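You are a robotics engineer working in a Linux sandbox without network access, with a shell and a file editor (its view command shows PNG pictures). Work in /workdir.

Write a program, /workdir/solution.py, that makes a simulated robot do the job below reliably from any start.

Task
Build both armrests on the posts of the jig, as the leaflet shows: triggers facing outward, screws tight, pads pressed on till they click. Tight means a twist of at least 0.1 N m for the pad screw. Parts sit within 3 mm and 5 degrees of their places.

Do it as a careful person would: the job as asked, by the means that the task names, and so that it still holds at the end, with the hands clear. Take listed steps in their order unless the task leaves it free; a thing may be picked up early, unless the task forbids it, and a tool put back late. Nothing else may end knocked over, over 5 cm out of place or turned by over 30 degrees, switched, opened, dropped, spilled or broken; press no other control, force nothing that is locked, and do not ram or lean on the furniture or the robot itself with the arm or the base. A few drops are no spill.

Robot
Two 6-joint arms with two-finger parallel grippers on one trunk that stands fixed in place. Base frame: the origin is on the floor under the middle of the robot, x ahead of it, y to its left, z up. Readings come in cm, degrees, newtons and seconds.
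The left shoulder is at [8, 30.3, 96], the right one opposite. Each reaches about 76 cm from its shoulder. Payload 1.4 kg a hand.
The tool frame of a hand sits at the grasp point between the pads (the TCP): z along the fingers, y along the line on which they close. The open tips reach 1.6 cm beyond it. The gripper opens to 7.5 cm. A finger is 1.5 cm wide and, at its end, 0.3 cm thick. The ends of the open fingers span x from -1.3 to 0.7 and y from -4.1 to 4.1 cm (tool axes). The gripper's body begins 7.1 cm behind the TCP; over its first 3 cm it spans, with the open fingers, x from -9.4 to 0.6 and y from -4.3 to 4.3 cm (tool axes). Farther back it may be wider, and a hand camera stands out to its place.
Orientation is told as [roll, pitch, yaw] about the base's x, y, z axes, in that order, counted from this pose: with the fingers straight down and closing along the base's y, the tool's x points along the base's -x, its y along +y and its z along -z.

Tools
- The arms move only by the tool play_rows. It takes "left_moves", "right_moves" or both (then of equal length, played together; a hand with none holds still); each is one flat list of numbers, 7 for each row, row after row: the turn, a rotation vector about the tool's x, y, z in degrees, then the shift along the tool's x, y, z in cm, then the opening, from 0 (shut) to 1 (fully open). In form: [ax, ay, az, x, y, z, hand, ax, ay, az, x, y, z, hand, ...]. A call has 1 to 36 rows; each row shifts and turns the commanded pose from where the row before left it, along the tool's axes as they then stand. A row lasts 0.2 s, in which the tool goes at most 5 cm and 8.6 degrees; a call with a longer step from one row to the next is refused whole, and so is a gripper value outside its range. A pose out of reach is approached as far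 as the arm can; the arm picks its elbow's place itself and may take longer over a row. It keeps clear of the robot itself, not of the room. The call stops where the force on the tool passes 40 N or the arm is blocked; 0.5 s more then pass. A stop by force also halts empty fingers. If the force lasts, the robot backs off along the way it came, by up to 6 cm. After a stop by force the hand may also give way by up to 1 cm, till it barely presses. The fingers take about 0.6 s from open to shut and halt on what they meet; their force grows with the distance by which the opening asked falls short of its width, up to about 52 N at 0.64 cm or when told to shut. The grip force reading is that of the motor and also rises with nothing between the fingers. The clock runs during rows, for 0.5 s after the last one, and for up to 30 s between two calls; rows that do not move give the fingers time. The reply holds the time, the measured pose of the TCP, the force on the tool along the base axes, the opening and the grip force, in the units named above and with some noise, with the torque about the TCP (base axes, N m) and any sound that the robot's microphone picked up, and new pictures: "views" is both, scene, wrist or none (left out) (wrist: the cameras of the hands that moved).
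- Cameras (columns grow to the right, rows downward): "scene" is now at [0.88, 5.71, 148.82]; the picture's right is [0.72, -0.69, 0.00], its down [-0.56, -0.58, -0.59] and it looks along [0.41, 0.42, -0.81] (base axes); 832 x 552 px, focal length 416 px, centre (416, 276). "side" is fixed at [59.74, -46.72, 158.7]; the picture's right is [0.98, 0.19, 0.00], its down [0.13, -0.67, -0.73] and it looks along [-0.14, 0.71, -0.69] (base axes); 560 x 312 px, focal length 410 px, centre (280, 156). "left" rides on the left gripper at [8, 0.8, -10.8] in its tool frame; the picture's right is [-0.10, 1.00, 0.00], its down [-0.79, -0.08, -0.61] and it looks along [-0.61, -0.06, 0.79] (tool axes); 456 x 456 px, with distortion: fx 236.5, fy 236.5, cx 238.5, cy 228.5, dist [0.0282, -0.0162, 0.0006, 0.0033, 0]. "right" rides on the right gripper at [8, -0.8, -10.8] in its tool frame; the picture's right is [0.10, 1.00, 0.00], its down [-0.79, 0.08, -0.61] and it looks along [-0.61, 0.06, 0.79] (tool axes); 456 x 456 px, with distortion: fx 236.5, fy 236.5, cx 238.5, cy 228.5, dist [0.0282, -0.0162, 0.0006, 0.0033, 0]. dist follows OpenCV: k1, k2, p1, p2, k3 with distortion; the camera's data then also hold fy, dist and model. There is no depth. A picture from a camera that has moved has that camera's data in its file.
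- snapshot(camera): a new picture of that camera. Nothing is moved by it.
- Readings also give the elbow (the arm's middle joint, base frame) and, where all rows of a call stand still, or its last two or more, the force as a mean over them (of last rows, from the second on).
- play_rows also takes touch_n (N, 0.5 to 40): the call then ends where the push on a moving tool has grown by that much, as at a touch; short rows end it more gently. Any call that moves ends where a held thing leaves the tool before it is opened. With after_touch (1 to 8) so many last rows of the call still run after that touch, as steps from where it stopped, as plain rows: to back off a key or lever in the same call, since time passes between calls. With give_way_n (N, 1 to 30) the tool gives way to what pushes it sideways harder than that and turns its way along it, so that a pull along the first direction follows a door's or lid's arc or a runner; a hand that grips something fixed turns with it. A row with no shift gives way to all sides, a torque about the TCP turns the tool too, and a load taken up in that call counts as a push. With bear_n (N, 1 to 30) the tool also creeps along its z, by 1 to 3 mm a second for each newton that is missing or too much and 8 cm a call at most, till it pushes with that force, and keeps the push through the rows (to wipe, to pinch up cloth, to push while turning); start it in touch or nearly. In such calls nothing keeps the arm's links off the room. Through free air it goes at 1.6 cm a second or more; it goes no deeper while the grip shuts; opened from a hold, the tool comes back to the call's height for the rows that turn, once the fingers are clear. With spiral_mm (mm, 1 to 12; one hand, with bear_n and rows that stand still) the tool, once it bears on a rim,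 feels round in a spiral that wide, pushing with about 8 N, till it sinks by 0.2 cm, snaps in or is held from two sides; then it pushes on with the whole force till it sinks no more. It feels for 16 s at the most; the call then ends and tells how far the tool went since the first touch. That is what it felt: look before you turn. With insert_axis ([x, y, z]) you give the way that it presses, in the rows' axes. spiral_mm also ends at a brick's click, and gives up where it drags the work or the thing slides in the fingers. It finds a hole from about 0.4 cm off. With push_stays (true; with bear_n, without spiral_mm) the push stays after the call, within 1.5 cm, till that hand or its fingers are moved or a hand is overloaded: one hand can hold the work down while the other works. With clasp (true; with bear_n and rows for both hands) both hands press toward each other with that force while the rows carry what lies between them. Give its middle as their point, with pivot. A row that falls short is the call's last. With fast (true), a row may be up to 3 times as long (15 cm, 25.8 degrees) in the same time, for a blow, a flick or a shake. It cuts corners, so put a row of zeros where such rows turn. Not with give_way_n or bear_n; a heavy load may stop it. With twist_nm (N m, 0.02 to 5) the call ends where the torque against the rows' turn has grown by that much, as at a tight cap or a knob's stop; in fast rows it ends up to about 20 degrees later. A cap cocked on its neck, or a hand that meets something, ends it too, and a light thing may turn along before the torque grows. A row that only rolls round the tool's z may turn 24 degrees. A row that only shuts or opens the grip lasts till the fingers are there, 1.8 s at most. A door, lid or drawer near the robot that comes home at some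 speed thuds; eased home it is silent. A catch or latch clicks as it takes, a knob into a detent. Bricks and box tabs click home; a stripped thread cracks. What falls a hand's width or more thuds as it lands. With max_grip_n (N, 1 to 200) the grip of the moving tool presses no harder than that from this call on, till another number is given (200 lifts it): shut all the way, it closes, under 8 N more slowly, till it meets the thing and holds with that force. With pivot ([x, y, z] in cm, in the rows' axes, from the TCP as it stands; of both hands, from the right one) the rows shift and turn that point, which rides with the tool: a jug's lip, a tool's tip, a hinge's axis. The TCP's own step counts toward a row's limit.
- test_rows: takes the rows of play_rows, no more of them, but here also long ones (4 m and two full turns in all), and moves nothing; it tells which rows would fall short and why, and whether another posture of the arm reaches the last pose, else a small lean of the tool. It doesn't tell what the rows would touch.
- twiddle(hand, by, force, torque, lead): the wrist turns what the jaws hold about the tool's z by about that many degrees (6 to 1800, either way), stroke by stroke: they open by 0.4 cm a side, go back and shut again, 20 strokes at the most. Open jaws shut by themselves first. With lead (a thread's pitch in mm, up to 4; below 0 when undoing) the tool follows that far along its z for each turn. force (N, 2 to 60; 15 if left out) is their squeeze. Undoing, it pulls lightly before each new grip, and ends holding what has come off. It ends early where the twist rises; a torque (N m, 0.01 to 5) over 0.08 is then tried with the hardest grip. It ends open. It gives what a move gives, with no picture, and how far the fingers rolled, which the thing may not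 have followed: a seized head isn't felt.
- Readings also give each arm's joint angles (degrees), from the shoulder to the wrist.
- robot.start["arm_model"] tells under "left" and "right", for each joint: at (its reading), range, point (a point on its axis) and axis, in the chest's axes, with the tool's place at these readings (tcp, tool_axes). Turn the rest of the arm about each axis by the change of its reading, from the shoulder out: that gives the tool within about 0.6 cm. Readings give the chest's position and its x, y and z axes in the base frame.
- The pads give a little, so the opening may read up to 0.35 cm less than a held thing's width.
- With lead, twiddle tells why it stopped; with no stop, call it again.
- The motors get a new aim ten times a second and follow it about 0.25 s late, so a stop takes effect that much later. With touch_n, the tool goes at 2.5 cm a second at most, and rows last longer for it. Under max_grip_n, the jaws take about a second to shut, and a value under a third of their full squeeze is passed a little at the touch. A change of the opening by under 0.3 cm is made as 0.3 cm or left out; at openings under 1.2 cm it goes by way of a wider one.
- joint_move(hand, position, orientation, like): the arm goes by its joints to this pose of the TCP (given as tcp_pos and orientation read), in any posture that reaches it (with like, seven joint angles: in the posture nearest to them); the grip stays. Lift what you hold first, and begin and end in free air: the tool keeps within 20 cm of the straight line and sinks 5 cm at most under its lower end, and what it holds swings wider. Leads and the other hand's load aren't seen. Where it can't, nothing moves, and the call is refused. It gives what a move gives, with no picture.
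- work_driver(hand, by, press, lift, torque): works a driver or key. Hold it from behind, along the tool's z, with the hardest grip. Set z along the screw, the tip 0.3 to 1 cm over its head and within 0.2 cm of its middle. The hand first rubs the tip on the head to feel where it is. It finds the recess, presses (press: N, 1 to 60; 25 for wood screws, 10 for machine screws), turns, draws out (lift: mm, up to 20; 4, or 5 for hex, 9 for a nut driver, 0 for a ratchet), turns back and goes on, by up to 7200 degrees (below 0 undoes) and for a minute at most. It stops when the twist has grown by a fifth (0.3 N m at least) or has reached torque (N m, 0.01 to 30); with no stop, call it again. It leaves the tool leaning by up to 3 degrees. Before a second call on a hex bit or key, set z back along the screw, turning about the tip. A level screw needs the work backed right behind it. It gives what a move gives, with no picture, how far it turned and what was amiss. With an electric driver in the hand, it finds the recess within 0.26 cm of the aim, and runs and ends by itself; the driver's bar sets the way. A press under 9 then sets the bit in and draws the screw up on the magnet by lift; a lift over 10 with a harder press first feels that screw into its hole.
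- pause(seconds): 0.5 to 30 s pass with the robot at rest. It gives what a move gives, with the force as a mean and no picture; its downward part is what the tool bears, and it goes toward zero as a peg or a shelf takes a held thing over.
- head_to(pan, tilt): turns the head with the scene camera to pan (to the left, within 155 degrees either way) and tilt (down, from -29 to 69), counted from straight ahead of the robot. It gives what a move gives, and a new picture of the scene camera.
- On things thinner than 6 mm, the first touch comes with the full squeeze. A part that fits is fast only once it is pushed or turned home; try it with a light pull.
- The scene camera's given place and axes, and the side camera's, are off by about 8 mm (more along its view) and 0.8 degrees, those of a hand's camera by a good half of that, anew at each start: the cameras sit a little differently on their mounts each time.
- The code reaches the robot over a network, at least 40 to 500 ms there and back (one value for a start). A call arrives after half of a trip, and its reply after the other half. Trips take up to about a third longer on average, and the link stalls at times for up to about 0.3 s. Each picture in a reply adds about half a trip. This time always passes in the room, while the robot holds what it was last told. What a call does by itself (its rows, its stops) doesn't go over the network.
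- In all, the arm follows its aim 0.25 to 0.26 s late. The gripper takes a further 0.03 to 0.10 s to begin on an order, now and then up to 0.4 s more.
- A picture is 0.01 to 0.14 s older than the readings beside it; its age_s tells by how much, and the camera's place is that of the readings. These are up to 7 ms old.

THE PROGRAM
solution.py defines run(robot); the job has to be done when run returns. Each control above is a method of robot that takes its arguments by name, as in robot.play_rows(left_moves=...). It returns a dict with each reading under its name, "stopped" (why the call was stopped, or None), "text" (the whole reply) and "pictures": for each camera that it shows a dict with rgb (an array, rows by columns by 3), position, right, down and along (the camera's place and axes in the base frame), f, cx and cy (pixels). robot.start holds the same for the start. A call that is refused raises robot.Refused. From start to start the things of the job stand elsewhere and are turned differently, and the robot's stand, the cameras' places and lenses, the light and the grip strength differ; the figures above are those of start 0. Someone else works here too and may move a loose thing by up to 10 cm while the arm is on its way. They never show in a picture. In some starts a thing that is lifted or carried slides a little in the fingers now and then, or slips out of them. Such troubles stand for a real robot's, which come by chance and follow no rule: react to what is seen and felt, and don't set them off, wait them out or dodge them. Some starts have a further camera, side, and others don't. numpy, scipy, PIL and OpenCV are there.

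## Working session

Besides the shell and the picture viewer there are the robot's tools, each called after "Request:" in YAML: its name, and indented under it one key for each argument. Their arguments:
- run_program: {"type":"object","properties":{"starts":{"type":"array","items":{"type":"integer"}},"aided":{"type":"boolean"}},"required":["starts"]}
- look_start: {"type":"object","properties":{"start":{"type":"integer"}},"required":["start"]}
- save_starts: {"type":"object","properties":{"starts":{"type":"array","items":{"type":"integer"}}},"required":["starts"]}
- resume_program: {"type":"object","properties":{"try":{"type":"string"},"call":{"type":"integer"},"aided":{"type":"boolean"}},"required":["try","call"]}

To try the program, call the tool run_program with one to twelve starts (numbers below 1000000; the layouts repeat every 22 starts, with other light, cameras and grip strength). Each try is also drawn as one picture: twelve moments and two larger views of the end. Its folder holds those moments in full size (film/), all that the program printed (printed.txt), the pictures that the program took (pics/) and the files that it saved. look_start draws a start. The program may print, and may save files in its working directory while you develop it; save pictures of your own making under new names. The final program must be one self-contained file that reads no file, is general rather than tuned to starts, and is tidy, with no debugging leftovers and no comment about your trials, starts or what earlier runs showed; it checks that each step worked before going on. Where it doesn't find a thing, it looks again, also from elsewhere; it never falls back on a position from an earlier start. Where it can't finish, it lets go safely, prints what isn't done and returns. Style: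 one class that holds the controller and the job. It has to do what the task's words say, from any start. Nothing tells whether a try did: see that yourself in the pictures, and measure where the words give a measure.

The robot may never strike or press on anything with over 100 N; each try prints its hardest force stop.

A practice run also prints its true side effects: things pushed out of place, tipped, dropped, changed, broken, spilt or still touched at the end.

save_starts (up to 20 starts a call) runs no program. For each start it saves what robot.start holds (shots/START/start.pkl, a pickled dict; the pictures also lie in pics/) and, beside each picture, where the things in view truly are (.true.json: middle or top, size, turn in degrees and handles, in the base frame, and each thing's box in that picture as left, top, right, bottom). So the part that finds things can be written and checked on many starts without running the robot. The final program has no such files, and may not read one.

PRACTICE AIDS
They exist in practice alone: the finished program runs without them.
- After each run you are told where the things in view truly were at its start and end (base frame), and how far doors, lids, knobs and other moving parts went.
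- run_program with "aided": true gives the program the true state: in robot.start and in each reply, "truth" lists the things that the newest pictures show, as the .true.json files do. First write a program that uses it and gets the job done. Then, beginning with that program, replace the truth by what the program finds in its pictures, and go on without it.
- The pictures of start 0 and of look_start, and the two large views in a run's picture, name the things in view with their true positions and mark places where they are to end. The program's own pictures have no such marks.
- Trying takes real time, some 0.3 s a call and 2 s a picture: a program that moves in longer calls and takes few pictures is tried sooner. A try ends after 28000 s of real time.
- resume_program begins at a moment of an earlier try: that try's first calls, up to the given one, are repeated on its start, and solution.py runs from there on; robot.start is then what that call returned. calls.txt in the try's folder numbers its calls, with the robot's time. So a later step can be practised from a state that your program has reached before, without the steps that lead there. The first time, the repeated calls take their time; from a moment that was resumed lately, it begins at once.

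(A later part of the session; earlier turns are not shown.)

```bash
cd /workdir; cat > t97.py <<'E'
from sp import *
L=readlog('090_start106')
for n in range(500,660):
    c,k,d,A=L[n]
    if d.get('truth') and d.get('pictures') and L[n+1][0]!='snapshot':
        print(n,*['%s(%.1f %.1f y%.0f)'%(t['name'][-5:],*t['centre'][:2],t.get('yaw')) for t in d['truth'] if t['name'] in('pad plate','arm column')])
E
python3 t97.py | head -24; awk '$1>=579 && $1<=615' runs/090_start106/notes.txt | grep -v 'settle\|truth' | cut -c1-210
```

```text
518 olumn(53.4 32.3 y-45) plate(43.5 42.1 y-45) olumn(43.5 42.1 y135) plate(53.5 32.3 y-45)
525 olumn(53.4 32.3 y-45) plate(43.5 42.1 y-45) olumn(43.5 42.1 y135) plate(53.5 32.3 y-45)
531 olumn(53.4 32.3 y-45) plate(43.5 42.1 y-45) olumn(43.5 42.1 y135) plate(53.5 32.3 y-45)
534 olumn(53.4 32.3 y-45) plate(43.5 42.1 y-45) olumn(43.5 42.1 y135) plate(53.5 32.3 y-45)
541 olumn(53.4 32.3 y-45) plate(43.5 42.1 y-45) olumn(43.5 42.1 y135) plate(53.5 32.3 y-44)
542 olumn(53.4 32.3 y-45) plate(43.5 42.1 y-45) olumn(43.5 42.1 y135) plate(53.5 32.3 y-44)
543 olumn(53.4 32.3 y-45) plate(43.5 42.1 y-45) olumn(43.5 42.1 y135) plate(53.5 32.3 y-44)
554 olumn(53.4 32.3 y-45) plate(43.5 42.1 y-45) olumn(43.5 42.1 y135) plate(53.5 32.3 y-44)
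559 olumn(53.4 32.3 y-45) plate(43.5 42.1 y-45) olumn(43.5 42.1 y135) plate(53.5 32.3 y-44)
562 olumn(53.4 32.3 y-45) plate(43.5 42.1 y-45) olumn(43.5 42.1 y135) plate(53.5 32.3 y-44)
566 olumn(53.4 32.3 y-45) plate(43.5 42.1 y-45) olumn(43.5 42.1 y135) plate(53.5 32.3 y-44)
574 olumn(53.4 32.3 y-45) plate(43.4 42.4 y-49) olumn(43.5 42.1 y135) plate(53.5 32.3 y-44)
575 olumn(53.4 32.3 y-45) plate(43.4 42.4 y-49) olumn(43.5 42.1 y135) plate(53.5 32.3 y-44)
576 olumn(53.4 32.3 y-45) plate(43.4 42.4 y-49) olumn(43.5 42.1 y135) plate(53.5 32.3 y-44)
577 olumn(53.4 32.3 y-45) plate(43.4 42.4 y-49) olumn(43.5 42.1 y135) plate(53.5 32.3 y-44)
578 olumn(53.4 32.3 y-45) plate(43.4 42.4 y-49) olumn(43.5 42.1 y135) plate(53.5 32.3 y-44)
579 olumn(53.4 32.3 y-45) plate(43.4 42.4 y-49) olumn(43.5 42.1 y135) plate(53.5 32.3 y-44)
580 olumn(53.4 32.3 y-45) plate(43.4 42.4 y-49) olumn(43.5 42.1 y135) plate(53.5 32.3 y-44)
591 olumn(53.4 32.3 y-45) plate(43.4 42.4 y-49) olumn(43.5 42.1 y135) plate(53.5 32.3 y-44)
595 olumn(53.4 32.3 y-45) plate(43.4 42.4 y-49) olumn(43.5 42.1 y135) plate(53.5 32.3 y-44)
598 olumn(53.4 32.3 y-45) plate(43.4 42.4 y-49) olumn(43.5 42.1 y135) plate(53.5 32.3 y-44)
601 olumn(53.4 32.3 y-45) plate(43.4 42.4 y-49) olumn(43.5 42.1 y135) plate(53.5 32.3 y-44)
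604 olumn(53.4 32.3 y-45) plate(43.4 42.4 y-49) olumn(43.5 42.1 y135) plate(53.5 32.3 y-44)
607 olumn(53.4 32.3 y-45) plate(43.4 42.2 y-48) olumn(43.5 42.1 y136) plate(53.5 32.3 y-44)
579 stock [33 24] [('scr', 33, 24, 0.67)]
579 MOVE screw [33 24] left 3.84 (1, 3.6) False [-6.61 22 144 11 75 102] [-39 17 125 27 28 -77]
580 pre-grasp [0.95 0.95] [0.02 -0.22 -0.00] [-0.01 -0.00 -0.00 0.00 -0.00 0.00]
584 gripped [0.03 -0.09 -0.03 0.22 0.32 -0.05] 0.97 32.00
585 SLOW left [29 23 79] [28 24 82] [35 39 94] [42 42 101] [44 42 95] [40 40 89]
591 measured [23 0.96 3.00 1.00 26 0.27 41 0.68] [0.01 0.01 0.15 -0.07 -0.68 -0.12] [-0.09 -0.01 0.18 0.09 0.02 -0.09] [0.14 -0.09 0.06 -0.07 -0.12 -0.08] [0.97 0.98 0.91 0.59 0.94 0.67 0.00 0.84]
595 measured [15 1.00 1.00 1.00 23 0.30 39 0.90] [-0.05 0.02 0.13 -0.45 -0.24 -0.02] [0.04 0.06 -0.12 -0.15 0.05 -0.11] [-0.11 -0.03 0.01 0.05 -0.05 0.03] [0.96 0.95 0.93 0.83 0.95 0.80 0.00 0.88]
595 hover [0.32 -0.24 1.68] [-0.20 1.15 0.61]
598 measured [17 0.94 1.00 1.00 24 0.25 39 0.90] [-0.05 0.02 0.12 -0.46 -0.04 -0.02] [-0.00 0.00 0.01 0.02 -0.00 0.10] [-0.03 -0.03 0.00 -0.04 -0.00 0.00] [0.96 0.94 0.84 0.85 0.92 0.85 0.00 0.92]
598 hover [0.16 -0.21 1.81] [0.22 0.73 0.22]
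599   probe 0.97 0.38 0 [-0.34 -0.38] 0.85
599 probed [0.07 -0.11 1.43] [0.19 -0.03]
601 measured [11 0.91 1.00 1.00 22 0.27 39 0.85] [-0.05 0.02 0.13 0.03 -0.19 -0.00] [-0.03 -0.01 0.00 -0.02 -0.02 -0.07] [0.01 0.00 0.00 0.02 -0.04 -0.02] [0.96 0.93 0.88 0.82 0.93 0.83 0.00 0.92]
602 rubbed [0.13 -0.04] [0.14 -0.07 1.47]
604 measured [11 1.00 1.00 1.00 22 0.23 39 0.82] [-0.05 0.01 0.13 0.01 -0.37 -0.03] [-0.03 -0.06 0.05 0.14 -0.03 0.09] [0.01 0.03 0.01 -0.03 -0.03 -0.03] [0.97 0.95 0.91 0.84 0.91 0.78 0.00 0.90]
605 rubbed [0.12 -0.02] [0.28 0.08 1.21]
607 measured [9.00 1.00 0.00 0.00 20 0.20 38 0.82] [-0.04 0.01 0.14 0.31 -0.50 -0.02] [0.04 0.05 -0.01 -0.02 0.03 0.06] [-0.04 -0.02 -0.01 -0.04 0.03 0.06] [0.96 0.95 0.97 0.85 0.89 0.84 0.00 0.90]
608 rubbed [0.00 0.00] [0.21 -0.03 0.73]
608 unrelaxed [0.21 -0.03 0.73] 0.24
609 down [0.16 -0.01 0.70]
611 CHECKPOINT 0611 t=1805 real=1913
614 SCREW 0.83 (np.float32(0.039), np.False_) left 0.97
615 SCREW 0.79 (np.float32(0.007), np.False_) left 0.95
```

```bash
cd /workdir; cat > e_d.py <<'E'
from ed import *
between('f_job.py','    def follow_plate(','    def miss(','''    def follow_plate(self, views, plate):
        """How much of a mounted plate's outline is seen. If that is little, the plate is sought anew: a screw may have pushed it round."""
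        def sight(spread):
            part = loosened('plate', plate.usual, spread * np.array([0.2, 0.1, 0.02, 0.1, 0.1, 2.5]) + 0.001)
            sightings, others = [(view, part) for view in views], [part] + [thing for thing in self.things if thing is not plate]
            search(sightings, others, [part.parent], 2, 24)
            return overall(fit(sightings, others, (3, 2, 2))), world(part)

        for view in views:
            accept(view.hand)
            view.hand.sigma = None
        before = sight(0)[0]
        share, pose = max(map(sight, (0.5, 1, 1.5)), key=first) if before < 0.72 else (0, None)
        self.note('FOLLOW', before, share, share and to_step(inv(plate.usual) @ pose))
        if share < max(before + 0.15, 0.7):
            return before
        plate.pose = plate.usual = pose
        return share

''')
sub('f_job.py',"""            share = self.align(view)[plate]
""","""            plate.pose = plate.usual
            self.align(view)
            share = self.follow_plate([view], plate)
""")
sub('d_look.py','''        """Set a hand's view true by the jig and what is mounted on it; returns the share of each one's outline that is seen."""
        fixed = [thing for thing in self.things if not thing.loose and thing.kind in ('jig', 'column', 'trigger', 'plate')]
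        return dict(zip(fixed, fit([(view, thing) for thing in fixed], self.things, (5, 4, 3, 2, 2), 6)[:, 1]))
''','''        """Set a hand's view true by the jig and what is mounted on it."""
        fixed = [thing for thing in self.things if not thing.loose and thing.kind in ('jig', 'column', 'trigger', 'plate')]
        fit([(view, thing) for thing in fixed], self.things, (5, 4, 3, 2, 2), 6)
''')
E
python3 e_d.py; grep -n 'def follow_plate\|def miss' src/f_job.py; cat > t98.py <<'E'
from sp import *
for run in sorted(glob.glob('runs/090_start1[01]*')):
  run=run[5:];L=readlog(run);out=[]
  N=[(int(l.split()[0]),l.split()[2],l.split()[-2]) for l in open('runs/%s/notes.txt'%run) if l.split()[1]=='SCREW']
  for n,old,h in N:
    D=at(run,n,L);D.things=[t for t in D.things if not t.loose or t.pose[2,3]<80]
    if not L[n][2].get('pictures'): continue
    v=D.views(D.arms[h])[0];arm,scr=D.unsure;post=scr.seat.post;plate=post.parts['plate'];plate.pose=plate.usual;col=post.parts['column']
    D.align(v);u=plate.usual;s=D.follow_plate([v],plate)
    T=L[n][2]['truth'];near=lambda name:min([t for t in T if t['name']==name],key=lambda t:norm(np.array(t['centre'][:2])-col.pose[:2,3]))
    c,p=near('arm column'),near('pad plate');tr=inv(flat(*c['centre'][:2],c['yaw']))@flat(*p['centre'][:2],p['yaw'])
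    def e(P):
        R=inv(col.usual)@P;d=[min(norm(apply(R,[0,y,0])[:2]-apply(tr,[0,k*y,0])[:2]) for k in(1,-1)) for y in(3.6,-3.6)];return max(d)
    st=stray_screw(v,plate,np.copysign(3.6,(inv(plate.pose)@scr.seat.host.pose@scr.seat.offset)[1,3]))
    out.append('%s>%.2f(%.2f%s %.3f%s)'%(old,s,e(u),'>%.2f'%e(plate.usual) if plate.usual is not u else '',st[0],'E'*int(st[2])))
  print(run[-3:],*out)
E
time python3 t98.py
```

```text
226:    def follow_plate(self, views, plate):
245:    def miss(self, arm, seat):
103 0.53>0.76(0.21>0.07 0.011) 0.91>0.91(0.18>0.07 0.008) 0.93>0.87(0.18 0.007) 0.88>0.75(0.08 0.009)
104
105 0.94>0.93(0.08 0.012) 0.89>0.89(0.06 0.011) 0.57>0.80(0.18 0.010) 0.44>0.75(0.23>0.10 0.016)
106 0.88>0.94(0.13 0.013) 0.54>0.99(0.55>0.08 0.010) 0.30>0.89(0.55>0.09 0.008) 0.44>0.78(0.55>0.11 0.008) 0.39>0.83(0.55>0.07 0.010) 0.50>0.96(0.55>0.16 0.009) 0.83>0.85(0.17>0.16 0.029) 0.79>0.93(0.17>0.11 0.006) 0.84>0.96(0.17>0.09 0.006) 0.92>0.86(0.03 0.007)
107 0.84>0.79(0.12 0.013) 0.98>0.99(0.12 0.017) 0.95>0.96(0.20 0.012) 0.75>0.90(0.11 0.025) 0.80>0.89(0.11 0.012) 0.59>0.97(0.11>0.70 0.015)
108 0.61>0.88(0.18>0.07 0.012) 0.98>0.75(0.27 0.011) 0.57>0.85(0.14>0.12 0.010) 0.55>0.98(0.21>0.08 0.036) 0.56>0.91(0.21>0.16 0.074) 0.44>0.94(0.21 0.035) 0.56>0.97(0.20>0.10 0.008)
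109 0.81>0.90(0.12 0.011) 0.80>0.82(0.15 0.010) 0.85>0.88(0.14 0.023) 0.97>0.81(0.15 0.025)
110 0.97>0.92(0.03 0.009) 0.84>0.87(0.07 0.006) 0.65>0.88(0.13>0.12 0.016) 0.63>0.84(0.20 0.007)
111 0.80>0.87(0.07 0.009) 0.68>0.95(0.17>0.07 0.011) 0.84>0.77(0.14 0.013) 0.67>0.74(0.14 0.011)
112 0.60>0.85(0.07>0.08 0.010) 0.71>0.63(0.19 0.008) 0.88>0.89(0.22 0.007) 0.89>0.78(0.31 0.010)
113 0.91>0.84(0.22 0.013) 0.91>0.94(0.03 0.011) 0.96>0.96(0.03 0.008) 0.85>0.96(0.21>0.08 0.011)
114 0.87>0.85(0.16 0.009) 0.81>0.83(0.16 0.009) 0.76>0.73(0.13 0.006) 0.76>0.96(0.22>0.10 0.007)
real	0m27.430s
user	0m24.102s
sys	0m1.426s
```

```bash
cd /workdir; cat > t99.py <<'E'
from sp import *
run='090_start107';L=readlog(run)
n,old,h=[(int(l.split()[0]),l.split()[2],l.split()[-2]) for l in open('runs/%s/notes.txt'%run) if l.split()[1]=='SCREW'][-1]
D=at(run,n,L);D.things=[t for t in D.things if not t.loose or t.pose[2,3]<80];D.note=lambda *a,**k:print(*map(fmt,a))
v=D.views(D.arms[h])[0];arm,scr=D.unsure;post=scr.seat.post;plate=post.parts['plate'];plate.pose=plate.usual
D.align(v);print(v.hand.step);a=overlay(v,[plate,post.parts['column']],D.things,sc=1.6);s=D.follow_plate([v],plate);b=overlay(v,[plate],D.things,sc=1.6)
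cv2.imwrite('v/a.png',np.hstack([a,b]))
E
python3 t99.py
```

```text
[-0.19  0.19  0.26 -0.41 -0.11  0.24]
FOLLOW 0.67 0.97 [0.72 -0.04 -0.06 0.10 0.40 0.37]
```

View /workdir/v/a.png

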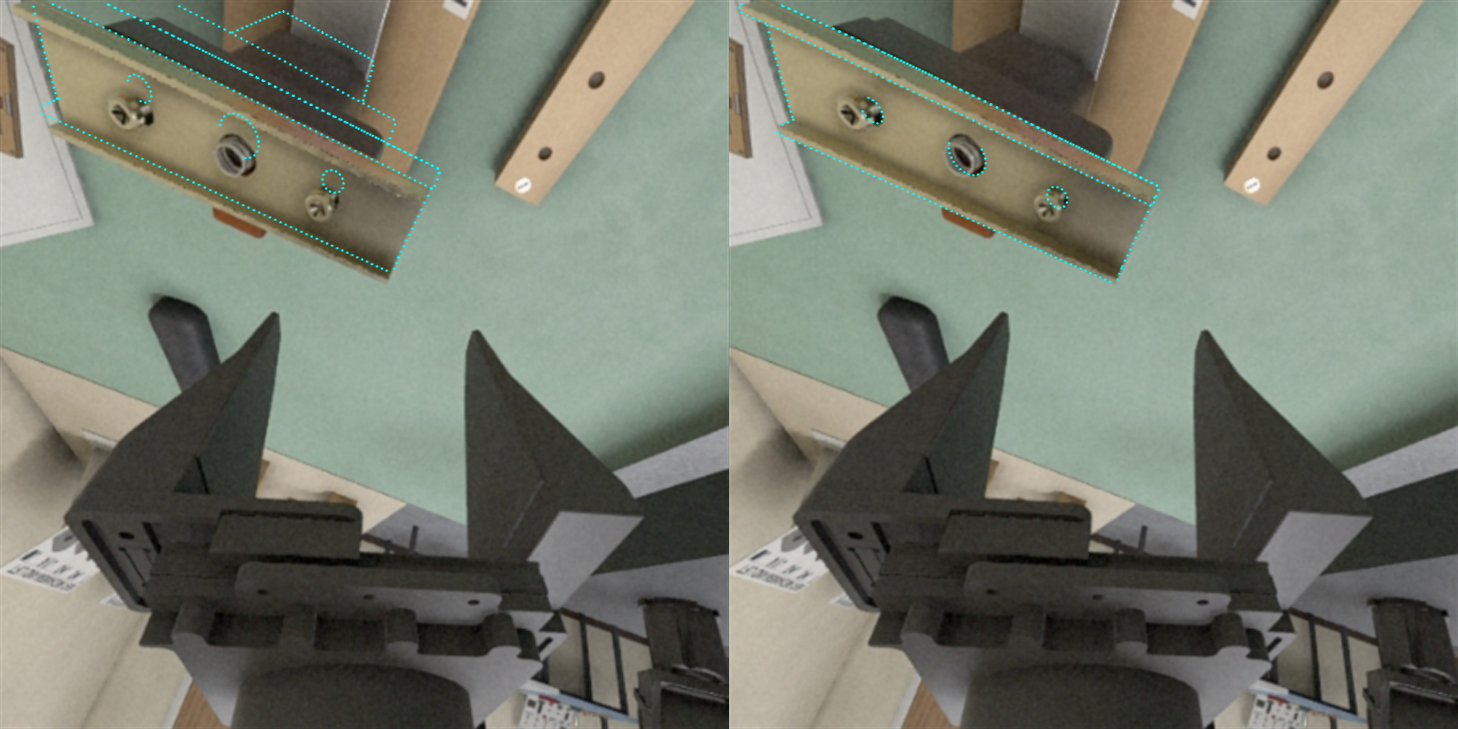

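```bash
cd /workdir; cat > e_d.py <<'E'
from ed import *
sub('d_look.py','''        fixed = [thing for thing in self.things if not thing.loose and thing.kind in ('jig', 'column', 'trigger', 'plate')]
        fit([(view, thing) for thing in fixed], self.things, (5, 4, 3, 2, 2), 6)
''','''        fixed = [(view, thing) for thing in self.things if not thing.loose and thing.kind in ('jig', 'column', 'trigger', 'plate')]
        search(fixed, self.things, [view.hand], 3, 24)
        fit(fixed, self.things, (4, 3, 2, 2))
''')
sub('f_job.py','''        plate.pose = plate.usual = pose
        return share
''','''        plate.pose = pose
        if norm(apply(pose - plate.usual, PARTS['plate'].marks)).min() < 0.35:
            plate.usual = pose
        return share
''')
E
python3 e_d.py; sed -n '/^def apply/,/^$/p' src/a_geo.py; python3 t98.py
```

```text
def apply(pose, points):
    points = np.asarray(points, float)
    if points.ndim == 1:
        return pose[..., :3, :3] @ points + pose[..., :3, 3]
    return points @ np.swapaxes(pose[..., :3, :3], -1, -2) + pose[..., None, :3, 3]

103 0.53>0.75(0.21>0.05 0.011) 0.91>0.91(0.18>0.06 0.008) 0.93>0.86(0.18 0.007) 0.88>0.75(0.08 0.009)
104
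105 0.94>0.93(0.08 0.012) 0.89>0.89(0.06 0.011) 0.57>0.80(0.18 0.010) 0.44>0.74(0.23>0.10 0.016)
106 0.88>0.94(0.13 0.013) 0.54>0.98(0.55>0.08 0.010) 0.30>0.92(0.55>0.12 0.008) 0.44>0.77(0.55>0.13 0.008) 0.39>0.83(0.55>0.07 0.011) 0.50>0.96(0.55>0.15 0.009) 0.83>0.83(0.17>0.15 0.030) 0.79>0.93(0.17>0.11 0.006) 0.84>0.96(0.17>0.10 0.006) 0.92>0.85(0.03 0.007)
107 0.84>0.80(0.12 0.013) 0.98>0.99(0.12 0.017) 0.95>0.96(0.20 0.012) 0.75>0.90(0.11 0.025) 0.80>0.90(0.11 0.012) 0.59>0.96(0.11 0.014)
108 0.61>0.88(0.18>0.04 0.012) 0.98>0.74(0.27 0.011) 0.57>0.84(0.14>0.12 0.010) 0.55>0.98(0.21>0.08 0.036) 0.56>0.91(0.21>0.16 0.074) 0.44>0.90(0.21 0.038) 0.56>0.98(0.20>0.13 0.009)
109 0.81>0.90(0.12 0.011) 0.80>0.84(0.15 0.010) 0.85>0.88(0.14 0.023) 0.97>0.80(0.15 0.026)
110 0.97>0.92(0.03 0.010) 0.84>0.86(0.07 0.006) 0.65>0.88(0.13>0.13 0.016) 0.63>0.85(0.20 0.006)
111 0.80>0.87(0.07 0.009) 0.68>0.94(0.17>0.07 0.011) 0.84>0.80(0.14 0.013) 0.67>0.74(0.14 0.011)
112 0.60>0.85(0.07>0.08 0.010) 0.71>0.78(0.19>0.03 0.013) 0.88>0.89(0.22 0.007) 0.89>0.80(0.31 0.009)
113 0.91>0.84(0.22 0.013) 0.91>0.94(0.03 0.011) 0.96>0.96(0.03 0.008) 0.85>0.96(0.21>0.09 0.011)
114 0.87>0.85(0.16 0.009) 0.81>0.83(0.16 0.009) 0.76>0.74(0.13 0.006) 0.76>0.96(0.22>0.11 0.007)
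```

```bash
cd /workdir; sed -i 's/if strength > 0.037:/if strength > 0.033:/' src/f_job.py; python3 - <<'E'
from ed import *
sub('g_main.py',"""            except (Trouble, self.robot.Refused) as trouble:
                print('Setback while trying""","""            except (Trouble, ValueError, self.robot.Refused) as trouble:
                print('Setback while trying""")
E
python3 mk.py && python3 lint.py; cat solution.py dev.json; cat full.py | head -30
```

```text
2745 lines
attrs never read ['boxes']
longest 151
import sys;sys.path.insert(0,'/workdir')
from full import run
{"real":6000,"troubles":8,"exp":0}
from devb import *
import json
def experiment(D):
    def far(): return max(D.loose('pad'),key=lambda t:t.pose[0,3])
    for k in range(4):
        D.free_hands()
        try:
            v,t=D.look_at(far());D.tell('pad',np.array([76,14]));D.note('XPAD',t.pose[:2,3],yaw_of(t.pose),D.ease_of_pick(t))
            if from_shoulder(t.pose[:3,3])<60: break
            D.carry(v,t,False)
        except Trouble as e: D.note('XT',e)
def run(robot):
    state=None
    if robot.start['time_s']>1:
        state=json.load(open('/workdir/resume.json'))
        if isinstance(state,list): state=min(state,key=lambda f:abs(pickle.load(open(f,'rb')).get('when',0)-robot.start['time_s']))
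    D=Dev(robot,state)
    try:
        if json.load(open('/workdir/dev.json')).get('exp') and any(t['name']=='arm pad' and t['centre'][0]>78 for t in robot.start.get('truth',[])):
            if not state: D.set_up();D.checkpoint('setup');D.take_inventory();D.checkpoint('pads')
            experiment(D)
        else: D.build()
        D.note('DONE' if not D.to_do() else 'GAVEUP')
    except Halt: D.note('HALTED')
    except Exception: D.note('FAILED',traceback.format_exc()[-700:])
    finally: D.save()
```

Request:
run_program:
  starts: [115,116,117,118,119,120,121,122,123,124,125,126]
  aided: true

```text
start 115: the program ran to its end; ended at 1944 s after 752 calls; force stops 0; side effects: none; picture: runs/091_start115/film.png
truly, at the start (base frame, cm): arm column middle [62.7, 13.8, 78.2], turned -138.0 degrees; height trigger middle [36.3, -14.2, 74.8], turned 18.0 degrees; trigger spring middle [51.9, 10.8, 74.9], turned -79.0 degrees; pad plate middle [57.0, 24.2, 74.5], turned -91.0 degrees; arm column middle [65.3, -2.9, 78.2], turned 135.0 degrees; height trigger middle [33.1, 9.4, 74.8], turned 13.0 degrees; trigger spring middle [35.9, -2.9, 74.9], turned 17.0 degrees; pad plate middle [42.1, -26.4, 74.5], turned -65.0 degrees; pad screw middle [44.3, 17.0, 74.4], turned -82.0 degrees; pad screw middle [56.4, -26.9, 74.4], turned -128.0 degrees; arm pad middle [44.7, 39.8, 75.4], turned -38.0 degrees; pad screw middle [49.8, -18.3, 74.4], turned 1.0 degrees; pad screw middle [46.5, -6.1, 74.4], turned -131.0 degrees; arm pad middle [63.1, -43.1, 75.4], turned -90.0 degrees; edge strip middle [54.1, -49.0, 74.4], turned -90.0 degrees; back slat middle [55.6, -54.0, 75.4], turned 0.0 degrees
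truly, at the end (base frame, cm): arm column middle [55.6, -10.0, 81.7], turned -90.0 degrees; height trigger middle [55.6, -11.4, 85.1], turned -90.0 degrees; pad plate middle [55.6, 4.0, 86.4], turned -90.0 degrees; arm column middle [55.6, 3.9, 81.7], turned 90.0 degrees; height trigger middle [55.6, 5.3, 85.1], turned 90.0 degrees; pad plate middle [55.6, -10.0, 86.4], turned -90.0 degrees; arm pad middle [55.6, 4.0, 87.3], turned -90.0 degrees; arm pad middle [55.6, -10.0, 87.3], turned -90.0 degrees
truly, parts that move: way bar (green end pushed in: it drives in; red: o slides from -5 (shut) to 5 (open) mm: 5 at the start, 5 to 5 on the way, 5 at the end; electric cross screwdriver shaft turns from 0 (shut) to 360 (open) degrees: 0 at the start, -9707.7 to 0 on the way, -9707.7 at the end

start 116: the program ran to its end; ended at 2837 s after 1011 calls; force stops 0; side effects: none; picture: runs/091_start116/film.png
truly, at the start (base frame, cm): arm column middle [35.5, 24.4, 78.2], turned 167.0 degrees; height trigger middle [39.1, 35.4, 74.8], turned 81.0 degrees; trigger spring middle [46.3, 16.9, 74.9], turned -45.0 degrees; pad plate middle [50.2, 33.0, 74.5], turned -87.0 degrees; arm column middle [58.3, -11.7, 78.2], turned 118.0 degrees; height trigger middle [35.2, 2.7, 74.8], turned 127.0 degrees; trigger spring middle [46.6, 12.4, 74.9], turned -155.0 degrees; pad plate middle [57.7, -20.0, 74.5], turned -88.0 degrees; pad screw middle [53.0, 30.0, 74.4], turned -96.0 degrees; pad screw middle [65.2, 6.2, 74.4], turned -87.0 degrees; arm pad middle [55.3, 49.2, 75.4], turned -12.0 degrees; pad screw middle [32.2, -3.9, 74.4], turned 156.0 degrees; pad screw middle [43.3, 23.3, 74.4], turned -52.0 degrees; arm pad middle [55.6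, -32.0, 75.4], turned -93.0 degrees; edge strip middle [54.1, -39.0, 74.4], turned -90.0 degrees; back slat middle [55.6, -44.0, 75.4], turned 0.0 degrees
truly, at the end (base frame, cm): arm column middle [55.6, 13.9, 81.7], turned 90.0 degrees; height trigger middle [55.6, -1.5, 85.1], turned -90.0 degrees; pad plate middle [55.6, 14.0, 86.4], turned -89.0 degrees; arm column middle [55.6, -0.1, 81.7], turned -90.0 degrees; height trigger middle [55.6, 15.3, 85.1], turned 91.0 degrees; pad plate middle [55.5, -0.2, 86.4], turned -90.0 degrees; arm pad middle [55.6, 14.0, 87.3], turned -89.0 degrees; arm pad middle [55.5, -0.2, 87.3], turned -90.0 degrees
truly, parts that move: way bar (green end pushed in: it drives in; red: o slides from -5 (shut) to 5 (open) mm: 5 at the start, 5 to 5 on the way, 5 at the end; electric cross screwdriver shaft turns from 0 (shut) to 360 (open) degrees: 0 at the start, -9705.6 to 0 on the way, -9704.8 at the end
Setback while trying to mount a column: the screw is not in the fingers
Setback while trying to mount a trigger: the trigger is no longer where it was
Setback while trying to mount a pad: the pad is not in the fingers

start 117: the program ran to its end; ended at 4040 s after 1831 calls; force stops 0; side effects: ar trigger1 is still touched; picture: runs/091_start117/film.png
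truly, at the start (base frame, cm): arm column middle [45.8, 10.3, 78.2], turned -106.0 degrees; height trigger middle [33.4, 2.4, 74.8], turned -93.0 degrees; trigger spring middle [55.2, 11.0, 74.9], turned 106.0 degrees; pad plate middle [55.7, 19.2, 74.5], turned -86.0 degrees; arm column middle [48.7, -23.8, 78.2], turned -83.0 degrees; height trigger middle [29.5, -31.9, 74.8], turned -118.0 degrees; trigger spring middle [45.2, 0.8, 74.9], turned -39.0 degrees; pad plate middle [53.6, -32.7, 74.5], turned -88.0 degrees; pad screw middle [32.0, 25.4, 74.4], turned 139.0 degrees; pad screw middle [57.1, 17.9, 75.1], turned 52.0 degrees; arm pad middle [51.8, 36.2, 75.4], turned 32.0 degrees; pad screw middle [63.7, -10.5, 74.4], turned 144.0 degrees; pad screw middle [28.7, 10.5, 74.4], turned 135.0 degrees; arm pad middle [55.3, -44.9, 75.4], turned 92.0 degrees
truly, at the end (base frame, cm): arm column middle [55.6, -1.0, 81.7], turned -90.0 degrees; height trigger middle [55.6, -16.3, 85.1], turned -89.0 degrees; trigger spring middle [55.2, 11.0, 74.9], turned 106.0 degrees; pad plate middle [55.7, 19.2, 74.5], turned -86.0 degrees; arm column middle [55.6, -15.0, 81.7], turned -90.0 degrees; height trigger middle [55.8, 0.5, 87.3], turned 90.0 degrees; trigger spring middle [45.2, 0.8, 74.9], turned -39.0 degrees; pad plate middle [53.6, -32.7, 74.5], turned -88.0 degrees; pad screw middle [32.0, 25.4, 74.4], turned 139.0 degrees; pad screw middle [57.1, 17.9, 75.1], turned 52.0 degrees; arm pad middle [51.8, 36.2, 75.4], turned 32.0 degrees; pad screw middle [38.9, 20.3, 74.4], turned -150.0 degrees; pad screw middle [28.7, 10.5, 74.4], turned 135.0 degrees; arm pad middle [55.3, -44.9, 75.4], turned 92.0 degrees; leaflet middle [80.5, 9.9, 87.3], turned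 -83.0 degrees; electric cross screwdriver middle [70.0, -23.8, 89.9], turned -90.0 degrees
truly, parts that move: way bar (green end pushed in: it drives in; red: o slides from -5 (shut) to 5 (open) mm: 5 at the start, 5 to 5 on the way, 5 at the end; electric cross screwdriver shaft turns from 0 (shut) to 360 (open) degrees: 0 at the start, 0 to 0 on the way, 0 at the end
Setback while trying to mount a column: the screw is no longer where it was
Setback while trying to mount a trigger: the trigger does not go in
Setback while trying to mount a trigger: the trigger does not go in
Setback while trying to mount a trigger: the trigger does not go in
Setback while trying to mount a trigger: the trigger does not go in
Setback while trying to mount a trigger: the trigger does not go in
Setback while trying to mount a trigger: the trigger does not go in
Setback while trying to mount a trigger: the trigger does not go in
Setback while trying to mount a trigger: the trigger does not go in

start 118: the program ran to its end; ended at 2149 s after 864 calls; force stops 0; side effects: none; picture: runs/091_start118/film.png
truly, at the start (base frame, cm): arm column middle [61.5, 14.3, 78.2], turned -82.0 degrees; height trigger middle [39.0, 17.0, 74.8], turned -23.0 degrees; trigger spring middle [47.3, -1.0, 74.9], turned 13.0 degrees; pad plate middle [57.9, 21.9, 74.5], turned -87.0 degrees; arm column middle [42.2, -23.2, 78.2], turned -10.0 degrees; height trigger middle [28.2, -13.4, 74.8], turned 84.0 degrees; trigger spring middle [30.5, -20.9, 74.9], turned -39.0 degrees; pad plate middle [55.9, -25.6, 74.5], turned -97.0 degrees; pad screw middle [46.1, 16.1, 74.4], turned 157.0 degrees; pad screw middle [53.8, 15.6, 74.4], turned 154.0 degrees; arm pad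 middle [38.0, 29.9, 75.4], turned -58.0 degrees; pad screw middle [35.7, 9.9, 74.4], turned 95.0 degrees; pad screw middle [31.1, -3.3, 74.4], turned 87.0 degrees; arm pad middle [48.5, -41.8, 75.4], turned -92.0 degrees; short gas lift middle [36.6, 71.5, 84.1], turned -90.0 degrees; edge strip middle [54.1, -49.0, 74.4], turned -90.0 degrees
truly, at the end (base frame, cm): arm column middle [55.6, -10.0, 81.7], turned -90.0 degrees; height trigger middle [55.6, -11.3, 85.1], turned -90.0 degrees; pad plate middle [55.8, 4.0, 86.4], turned -90.0 degrees; arm column middle [55.6, 4.0, 81.7], turned 90.0 degrees; height trigger middle [55.7, 5.3, 85.1], turned 90.0 degrees; pad plate middle [55.5, -10.0, 86.4], turned -91.0 degrees; arm pad middle [55.8, 4.0, 87.3], turned -91.0 degrees; arm pad middle [55.5, -10.0, 87.3], turned -90.0 degrees
truly, parts that move: way bar (green end pushed in: it drives in; red: o slides from -5 (shut) to 5 (open) mm: 5 at the start, 5 to 5 on the way, 5 at the end; electric cross screwdriver shaft turns from 0 (shut) to 360 (open) degrees: 0 at the start, -9670 to 0 on the way, -9670 at the end

start 119: the program ran to its end; ended at 2296 s after 938 calls; force stops 0; side effects: none; picture: runs/091_start119/film.png
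truly, at the start (base frame, cm): arm column middle [70.9, -0.5, 78.2], turned -41.0 degrees; height trigger middle [36.9, 3.6, 74.8], turned 39.0 degrees; pad plate middle [48.7, 19.0, 74.5], turned -79.0 degrees; arm column middle [41.2, -24.3, 78.2], turned -21.0 degrees; height trigger middle [41.5, -6.8, 74.8], turned 42.0 degrees; trigger spring middle [53.8, -26.0, 74.9], turned -51.0 degrees; pad plate middle [56.6, -32.9, 74.5], turned -108.0 degrees; pad screw middle [47.1, 5.2, 74.4], turned 96.0 degrees; arm pad middle [47.8, 36.8, 75.4], turned 132.0 degrees; pad screw middle [49.8, 7.3, 74.4], turned 117.0 degrees; arm pad middle [46.7, -42.5, 75.4], turned 91.0 degrees; short gas lift middle [41.6, 66.5, 84.1], turned -90.0 degrees; plate screw middle [38.5, 76.5, 75.8], turned -90.0 degrees; cross screwdriver middle [60.5, 65.2, 84.1], turned -90.0 degrees; plate screw middle [41.9, 76.5, 75.8], turned -90.0 degrees; plate screw middle [45.3, 76.5, 75.8], turned -90.0 degrees
truly, at the end (base frame, cm): arm column middle [60.6, -1.0, 81.7], turned 89.0 degrees; height trigger middle [60.6, -16.3, 85.1], turned -90.0 degrees; pad plate middle [60.6, -0.9, 86.4], turned -92.0 degrees; arm column middle [60.6, -15.0, 81.7], turned -90.0 degrees; height trigger middle [60.6, 0.4, 85.1], turned 89.0 degrees; trigger spring middle [60.5, -15.0, 85.8], turned -23.0 degrees; pad plate middle [60.6, -15.0, 86.4], turned -91.0 degrees; arm pad middle [60.6, -0.9, 87.3], turned 88.0 degrees; arm pad middle [60.6, -15.0, 87.3], turned 90.0 degrees
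truly, parts that move: electric cross screwdriver shaft turns from 0 (shut) to 360 (open) degrees: 0 at the start, -9699.4 to 0 on the way, -9698.9 at the end; way bar (green end pushed in: it drives in; red: o slides from -5 (shut) to 5 (open) mm: 5 at the start, 5 to 5 on the way, 5 at the end

start 120: the program ran to its end; ended at 2866 s after 1077 calls; force stops 0; side effects: none; picture: runs/091_start120/film.png
truly, at the start (base frame, cm): arm column middle [43.3, 15.0, 78.2], turned -94.0 degrees; height trigger middle [24.2, 10.8, 74.8], turned 37.0 degrees; trigger spring middle [35.0, -10.2, 74.9], turned 34.0 degrees; pad plate middle [62.8, 21.8, 74.5], turned 91.0 degrees; arm column middle [66.1, -0.9, 78.2], turned 141.0 degrees; height trigger middle [35.3, -31.5, 74.8], turned -153.0 degrees; trigger spring middle [52.1, -28.6, 74.9], turned -121.0 degrees; pad plate middle [52.8, -19.8, 74.5], turned -96.0 degrees; pad screw middle [53.8, 17.3, 74.4], turned 104.0 degrees; arm pad middle [57.2, 38.5, 75.4], turned 39.0 degrees; pad screw middle [44.2, 24.4, 74.4], turned 46.0 degrees; pad screw middle [48.5, -13.7, 74.4], turned -100.0 degrees; arm pad middle [48.2, -39.3, 75.4], turned -83.0 degrees; short gas lift middle [36.6, 71.5, 84.1], turned -90.0 degrees; cross screwdriver middle [55.5, 70.2, 84.1], turned -90.0 degrees; electric cross screwdriver middle [70.0, -18.8, 89.9], turned -90.0 degrees
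truly, at the end (base frame, cm): arm column middle [55.6, -10.0, 81.7], turned -90.0 degrees; height trigger middle [55.7, -11.3, 85.1], turned -90.0 degrees; pad plate middle [55.5, 3.9, 86.4], turned 90.0 degrees; arm column middle [55.6, 3.9, 81.7], turned 90.0 degrees; height trigger middle [55.6, 5.3, 85.1], turned 90.0 degrees; pad plate middle [55.6, -10.1, 86.4], turned -89.0 degrees; arm pad middle [55.5, 3.9, 87.3], turned 90.0 degrees; arm pad middle [55.6, -10.1, 87.3], turned -89.0 degrees
truly, parts that move: way bar (green end pushed in: it drives in; red: o slides from -5 (shut) to 5 (open) mm: 5 at the start, 5 to 5 on the way, 5 at the end; electric cross screwdriver shaft turns from 0 (shut) to 360 (open) degrees: 0 at the start, -9567.8 to 0.5 on the way, -9567.6 at the end
Setback while trying to mount a column: a straight move is out of reach
Setback while trying to mount a column: a straight move is out of reach
Setback while trying to mount a column: a straight move is out of reach
Setback while trying to mount a column: a straight move is out of reach

start 121: the program ran to its end; ended at 2115 s after 812 calls; force stops 0; side effects: none; picture: runs/091_start121/film.png
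truly, at the start (base frame, cm): arm column middle [30.5, 14.5, 78.2], turned -87.0 degrees; height trigger middle [35.4, -8.6, 74.8], turned 32.0 degrees; trigger spring middle [44.3, 18.2, 74.9], turned -117.0 degrees; pad plate middle [55.4, 16.4, 74.5], turned -62.0 degrees; arm column middle [57.6, -20.6, 78.2], turned 26.0 degrees; height trigger middle [40.6, -22.8, 74.8], turned 124.0 degrees; trigger spring middle [46.1, -10.8, 74.9], turned 54.0 degrees; pad plate middle [49.5, -33.1, 74.5], turned -90.0 degrees; pad screw middle [58.6, 17.6, 74.6], turned 81.0 degrees; pad screw middle [36.6, -4.3, 74.4], turned -126.0 degrees; arm pad middle [47.0, 39.1, 75.4], turned 86.0 degrees; pad screw middle [39.1, 10.0, 74.4], turned 18.0 degrees; pad screw middle [47.4, -0.5, 74.4], turned 137.0 degrees; arm pad middle [46.8, -42.3, 75.4], turned 90.0 degrees; electric cross screwdriver middle [70.0, -18.8, 89.9], turned -90.0 degrees; cross screwdriver middle [70.0, -27.3, 84.1], turned -90.0 degrees
truly, at the end (base frame, cm): arm column middle [55.6, -10.0, 81.7], turned -90.0 degrees; height trigger middle [55.6, -11.3, 85.1], turned -89.0 degrees; trigger spring middle [55.6, 4.0, 85.8], turned -120.0 degrees; pad plate middle [55.5, 3.9, 86.4], turned -89.0 degrees; arm column middle [55.6, 3.9, 81.7], turned 90.0 degrees; height trigger middle [55.7, 5.3, 85.1], turned 89.0 degrees; pad plate middle [55.8, -10.1, 86.4], turned -89.0 degrees; arm pad middle [55.5, 3.9, 87.3], turned 91.0 degrees; arm pad middle [55.8, -10.1, 87.3], turned 91.0 degrees
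truly, parts that move: way bar (green end pushed in: it drives in; red: o slides from -5 (shut) to 5 (open) mm: 5 at the start, 5 to 5 on the way, 5 at the end; electric cross screwdriver shaft turns from 0 (shut) to 360 (open) degrees: 0 at the start, 0 to 0 on the way, 0 at the end

start 122: the program ran to its end; ended at 2605 s after 903 calls; force stops 0; side effects: none; picture: runs/091_start122/film.png
truly, at the start (base frame, cm): arm column middle [51.2, 33.4, 78.2], turned 56.0 degrees; height trigger middle [49.2, -26.6, 74.8], turned -43.0 degrees; trigger spring middle [51.1, -18.6, 74.9], turned 17.0 degrees; pad plate middle [59.3, 10.5, 74.5], turned -67.0 degrees; arm column middle [41.5, -28.9, 78.2], turned -162.0 degrees; height trigger middle [30.7, -30.3, 74.8], turned -26.0 degrees; pad plate middle [56.0, -37.4, 74.5], turned 74.0 degrees; pad screw middle [47.4, 11.0, 74.4], turned -39.0 degrees; arm pad middle [59.2, 21.4, 75.4], turned -94.0 degrees; pad screw middle [38.9, -8.9, 74.4], turned -150.0 degrees; arm pad middle [50.7, -51.3, 75.4], turned -85.0 degrees; short gas lift middle [41.6, 61.5, 84.1], turned -90.0 degrees; plate screw middle [38.5, 71.5, 75.8], turned -90.0 degrees; cross screwdriver middle [60.5, 60.2, 84.1], turned -90.0 degrees; plate screw middle [41.9, 71.5, 75.8], turned -90.0 degrees; plate screw middle [45.3, 71.5, 75.8], turned -90.0 degrees
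truly, at the end (base frame, cm): arm column middle [60.6, -6.0, 81.7], turned 90.0 degrees; height trigger middle [60.6, -21.4, 85.1], turned -90.0 degrees; pad plate middle [60.7, -20.1, 86.4], turned -89.0 degrees; arm column middle [60.6, -20.0, 81.7], turned -90.0 degrees; height trigger middle [60.5, -4.7, 85.1], turned 90.0 degrees; pad plate middle [60.5, -6.0, 86.4], turned 90.0 degrees; arm pad middle [60.5, -6.0, 87.3], turned -90.0 degrees; arm pad middle [60.7, -20.1, 87.3], turned -89.0 degrees
truly, parts that move: way bar (green end pushed in: it drives in; red: o slides from -5 (shut) to 5 (open) mm: 5 at the start, 5 to 5 on the way, 5 at the end; electric cross screwdriver shaft turns from 0 (shut) to 360 (open) degrees: 0 at the start, -9659.6 to 0 on the way, -9659.6 at the end
Setback while trying to mount a trigger: the trigger is no longer where it was

start 123: the program ran to its end; ended at 2541 s after 922 calls; force stops 0; side effects: none; picture: runs/091_start123/film.png
truly, at the start (base frame, cm): arm column middle [32.8, 16.0, 78.2], turned -30.0 degrees; height trigger middle [45.2, 38.1, 74.8], turned -15.0 degrees; pad plate middle [42.1, 26.2, 74.5], turned -80.0 degrees; arm column middle [54.3, -9.3, 78.2], turned 112.0 degrees; height trigger middle [40.7, -6.6, 74.8], turned -25.0 degrees; trigger spring middle [45.8, -11.3, 74.9], turned -42.0 degrees; pad plate middle [53.6, -18.7, 74.5], turned -85.0 degrees; pad screw middle [34.0, -5.8, 74.4], turned 55.0 degrees; arm pad middle [54.3, 48.9, 75.4], turned 174.0 degrees; pad screw middle [36.7, 25.9, 74.7], turned -101.0 degrees; pad screw middle [47.4, 6.3, 74.4], turned 83.0 degrees; arm pad middle [48.7, -28.5, 75.4], turned -96.0 degrees; edge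 strip middle [54.1, -39.0, 74.4], turned -90.0 degrees; back slat middle [55.6, -44.0, 75.4], turned 0.0 degrees; back slat middle [55.6, -49.0, 75.4], turned 0.0 degrees; back slat middle [55.6, -54.0, 75.4], turned 0.0 degrees
truly, at the end (base frame, cm): arm column middle [55.6, 13.9, 81.7], turned 90.0 degrees; height trigger middle [55.7, -1.4, 85.1], turned -90.0 degrees; pad plate middle [55.8, 13.9, 86.4], turned -91.0 degrees; arm column middle [55.6, -0.1, 81.7], turned -90.0 degrees; height trigger middle [55.7, 15.3, 85.1], turned 90.0 degrees; trigger spring middle [55.7, 13.9, 85.8], turned -2.0 degrees; pad plate middle [55.8, -0.1, 86.4], turned -91.0 degrees; arm pad middle [55.8, 13.9, 87.3], turned 89.0 degrees; arm pad middle [55.8, -0.1, 87.3], turned -91.0 degrees
truly, parts that move: way bar (green end pushed in: it drives in; red: o slides from -5 (shut) to 5 (open) mm: 5 at the start, 5 to 5 on the way, 5 at the end; electric cross screwdriver shaft turns from 0 (shut) to 360 (open) degrees: 0 at the start, -9698.5 to 0.1 on the way, -9698.3 at the end
Setback while trying to mount a plate: the plate is no longer where it was
Setback while trying to mount a screw: the screw is not in the fingers
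Setback while trying to mount a pad: the pad is not in the fingers

start 124: the program ran to its end; ended at 2568 s after 941 calls; force stops 0; side effects: none; picture: runs/091_start124/film.png
truly, at the start (base frame, cm): arm column middle [54.2, 31.8, 78.2], turned -125.0 degrees; height trigger middle [42.3, 20.0, 74.8], turned -30.0 degrees; trigger spring middle [31.6, 13.2, 74.9], turned 106.0 degrees; pad plate middle [57.7, 21.4, 74.5], turned -102.0 degrees; arm column middle [57.4, -16.2, 78.2], turned 69.0 degrees; height trigger middle [43.8, -16.8, 74.8], turned 89.0 degrees; trigger spring middle [41.7, -26.1, 74.9], turned -49.0 degrees; pad plate middle [54.7, -25.4, 74.5], turned -86.0 degrees; pad screw middle [66.5, 13.4, 74.4], turned -91.0 degrees; pad screw middle [43.6, 14.0, 74.4], turned 78.0 degrees; arm pad middle [55.8, 49.9, 75.4], turned -115.0 degrees; pad screw middle [53.2, -26.9, 75.1], turned 69.0 degrees; pad screw middle [38.6, -12.0, 74.4], turned -152.0 degrees; arm pad middle [40.0, -36.8, 75.4], turned 82.0 degrees; edge strip middle [54.1, -44.0, 74.4], turned -90.0 degrees; back slat middle [55.6, -49.0, 75.4], turned 0.0 degrees
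truly, at the end (base frame, cm): arm column middle [55.6, -5.0, 81.7], turned -90.0 degrees; height trigger middle [55.6, -6.3, 85.1], turned -90.0 degrees; pad plate middle [55.5, 9.0, 86.4], turned -90.0 degrees; arm column middle [55.6, 9.0, 81.7], turned 90.0 degrees; height trigger middle [55.6, 10.3, 85.1], turned 90.0 degrees; pad plate middle [55.7, -5.0, 86.4], turned -90.0 degrees; arm pad middle [55.5, 9.0, 87.3], turned -90.0 degrees; arm pad middle [55.7, -5.0, 87.3], turned 90.0 degrees
truly, parts that move: way bar (green end pushed in: it drives in; red: o slides from -5 (shut) to 5 (open) mm: 5 at the start, 5 to 5 on the way, 5 at the end; electric cross screwdriver shaft turns from 0 (shut) to 360 (open) degrees: 0 at the start, -9705.8 to 0 on the way, -9705.4 at the end
Setback while trying to mount a column: the column is not in the fingers
Setback while trying to mount a column: no hand gets at the column
Setback while trying to mount a plate: the plate is not in the fingers

start 125: the program ran to its end; ended at 2871 s after 1050 calls; force stops 0; side effects: none; picture: runs/091_start125/film.png
truly, at the start (base frame, cm): arm column middle [53.0, 12.6, 78.2], turned -160.0 degrees; height trigger middle [28.6, 18.0, 74.8], turned -32.0 degrees; trigger spring middle [37.8, 25.7, 74.9], turned 23.0 degrees; pad plate middle [51.1, 24.0, 74.5], turned -90.0 degrees; arm column middle [44.3, -20.6, 78.2], turned 93.0 degrees; height trigger middle [31.6, -25.9, 74.8], turned 36.0 degrees; trigger spring middle [32.3, -20.8, 74.9], turned 37.0 degrees; pad plate middle [53.4, -29.0, 74.5], turned -87.0 degrees; pad screw middle [48.5, 3.3, 74.4], turned 9.0 degrees; arm pad middle [53.7, 39.2, 75.4], turned -43.0 degrees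; pad screw middle [46.9, 23.7, 74.7], turned 77.0 degrees; pad screw middle [37.8, -15.5, 74.4], turned 172.0 degrees; arm pad middle [40.6, -40.0, 75.4], turned -109.0 degrees; short gas lift middle [36.6, 71.5, 84.1], turned -90.0 degrees; edge strip middle [54.1, -49.0, 74.4], turned -90.0 degrees; back slat middle [55.6, -54.0, 75.4], turned 0.0 degrees
truly, at the end (base frame, cm): arm column middle [55.6, -10.0, 81.7], turned -90.0 degrees; height trigger middle [55.6, -11.3, 85.1], turned -90.0 degrees; pad plate middle [55.6, 4.1, 86.4], turned -90.0 degrees; arm column middle [55.6, 4.0, 81.7], turned 90.0 degrees; height trigger middle [55.6, 5.3, 85.1], turned 90.0 degrees; pad plate middle [55.8, -9.9, 86.4], turned -90.0 degrees; arm pad middle [55.6, 4.1, 87.3], turned -90.0 degrees; arm pad middle [55.8, -9.9, 87.3], turned -90.0 degrees
truly, parts that move: way bar (green end pushed in: it drives in; red: o slides from -5 (shut) to 5 (open) mm: 5 at the start, 5 to 5 on the way, 5 at the end; electric cross screwdriver shaft turns from 0 (shut) to 360 (open) degrees: 0 at the start, 0 to 0 on the way, 0 at the end
Setback while trying to mount a column: the screw is not in the fingers
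Setback while trying to mount a screw: the left arm was stopped: out of reach

start 126: the program ran to its end; ended at 2539 s after 1029 calls; force stops 0; side effects: none; picture: runs/091_start126/film.png
truly, at the start (base frame, cm): arm column middle [54.6, 29.1, 78.2], turned -65.0 degrees; height trigger middle [37.9, -3.2, 74.8], turned -99.0 degrees; trigger spring middle [33.1, 7.7, 74.9], turned 142.0 degrees; pad plate middle [38.0, 29.5, 74.5], turned 90.0 degrees; arm column middle [66.0, -0.7, 78.2], turned -72.0 degrees; height trigger middle [28.5, -21.0, 74.8], turned -66.0 degrees; trigger spring middle [46.3, -16.2, 74.9], turned 79.0 degrees; pad plate middle [55.8, -21.5, 74.5], turned -85.0 degrees; pad screw middle [32.4, -10.8, 74.4], turned 143.0 degrees; pad screw middle [58.2, -9.5, 74.4], turned 109.0 degrees; arm pad middle [59.0, 38.5, 75.4], turned -83.0 degrees; pad screw middle [43.0, -9.4, 74.4], turned 149.0 degrees; pad screw middle [42.7, 18.9, 74.4], turned 155.0 degrees; arm pad middle [60.8, -30.0, 75.4], turned 87.0 degrees; edge strip middle [54.1, -39.0, 74.4], turned -90.0 degrees; back slat middle [55.6, -44.0, 75.4], turned 0.0 degrees
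truly, at the end (base frame, cm): arm column middle [55.6, 0.0, 81.7], turned -90.0 degrees; height trigger middle [55.6, -1.3, 85.1], turned -90.0 degrees; trigger spring middle [55.7, 13.9, 85.8], turned 143.0 degrees; pad plate middle [55.7, 13.9, 86.4], turned 91.0 degrees; arm column middle [55.6, 13.9, 81.7], turned 90.0 degrees; height trigger middle [55.6, 15.3, 85.1], turned 90.0 degrees; pad plate middle [55.6, 0.0, 86.4], turned -90.0 degrees; arm pad middle [55.7, 13.9, 87.3], turned -90.0 degrees; arm pad middle [55.6, 0.0, 87.3], turned 90.0 degrees
truly, parts that move: way bar (green end pushed in: it drives in; red: o slides from -5 (shut) to 5 (open) mm: 5 at the start, 5 to 5 on the way, 5 at the end; electric cross screwdriver shaft turns from 0 (shut) to 360 (open) degrees: 0 at the start, -9699 to 2.1 on the way, -9699 at the end
Setback while trying to mount a trigger: the trigger is no longer where it was
Setback while trying to tighten the screws: the right hand is held up
```

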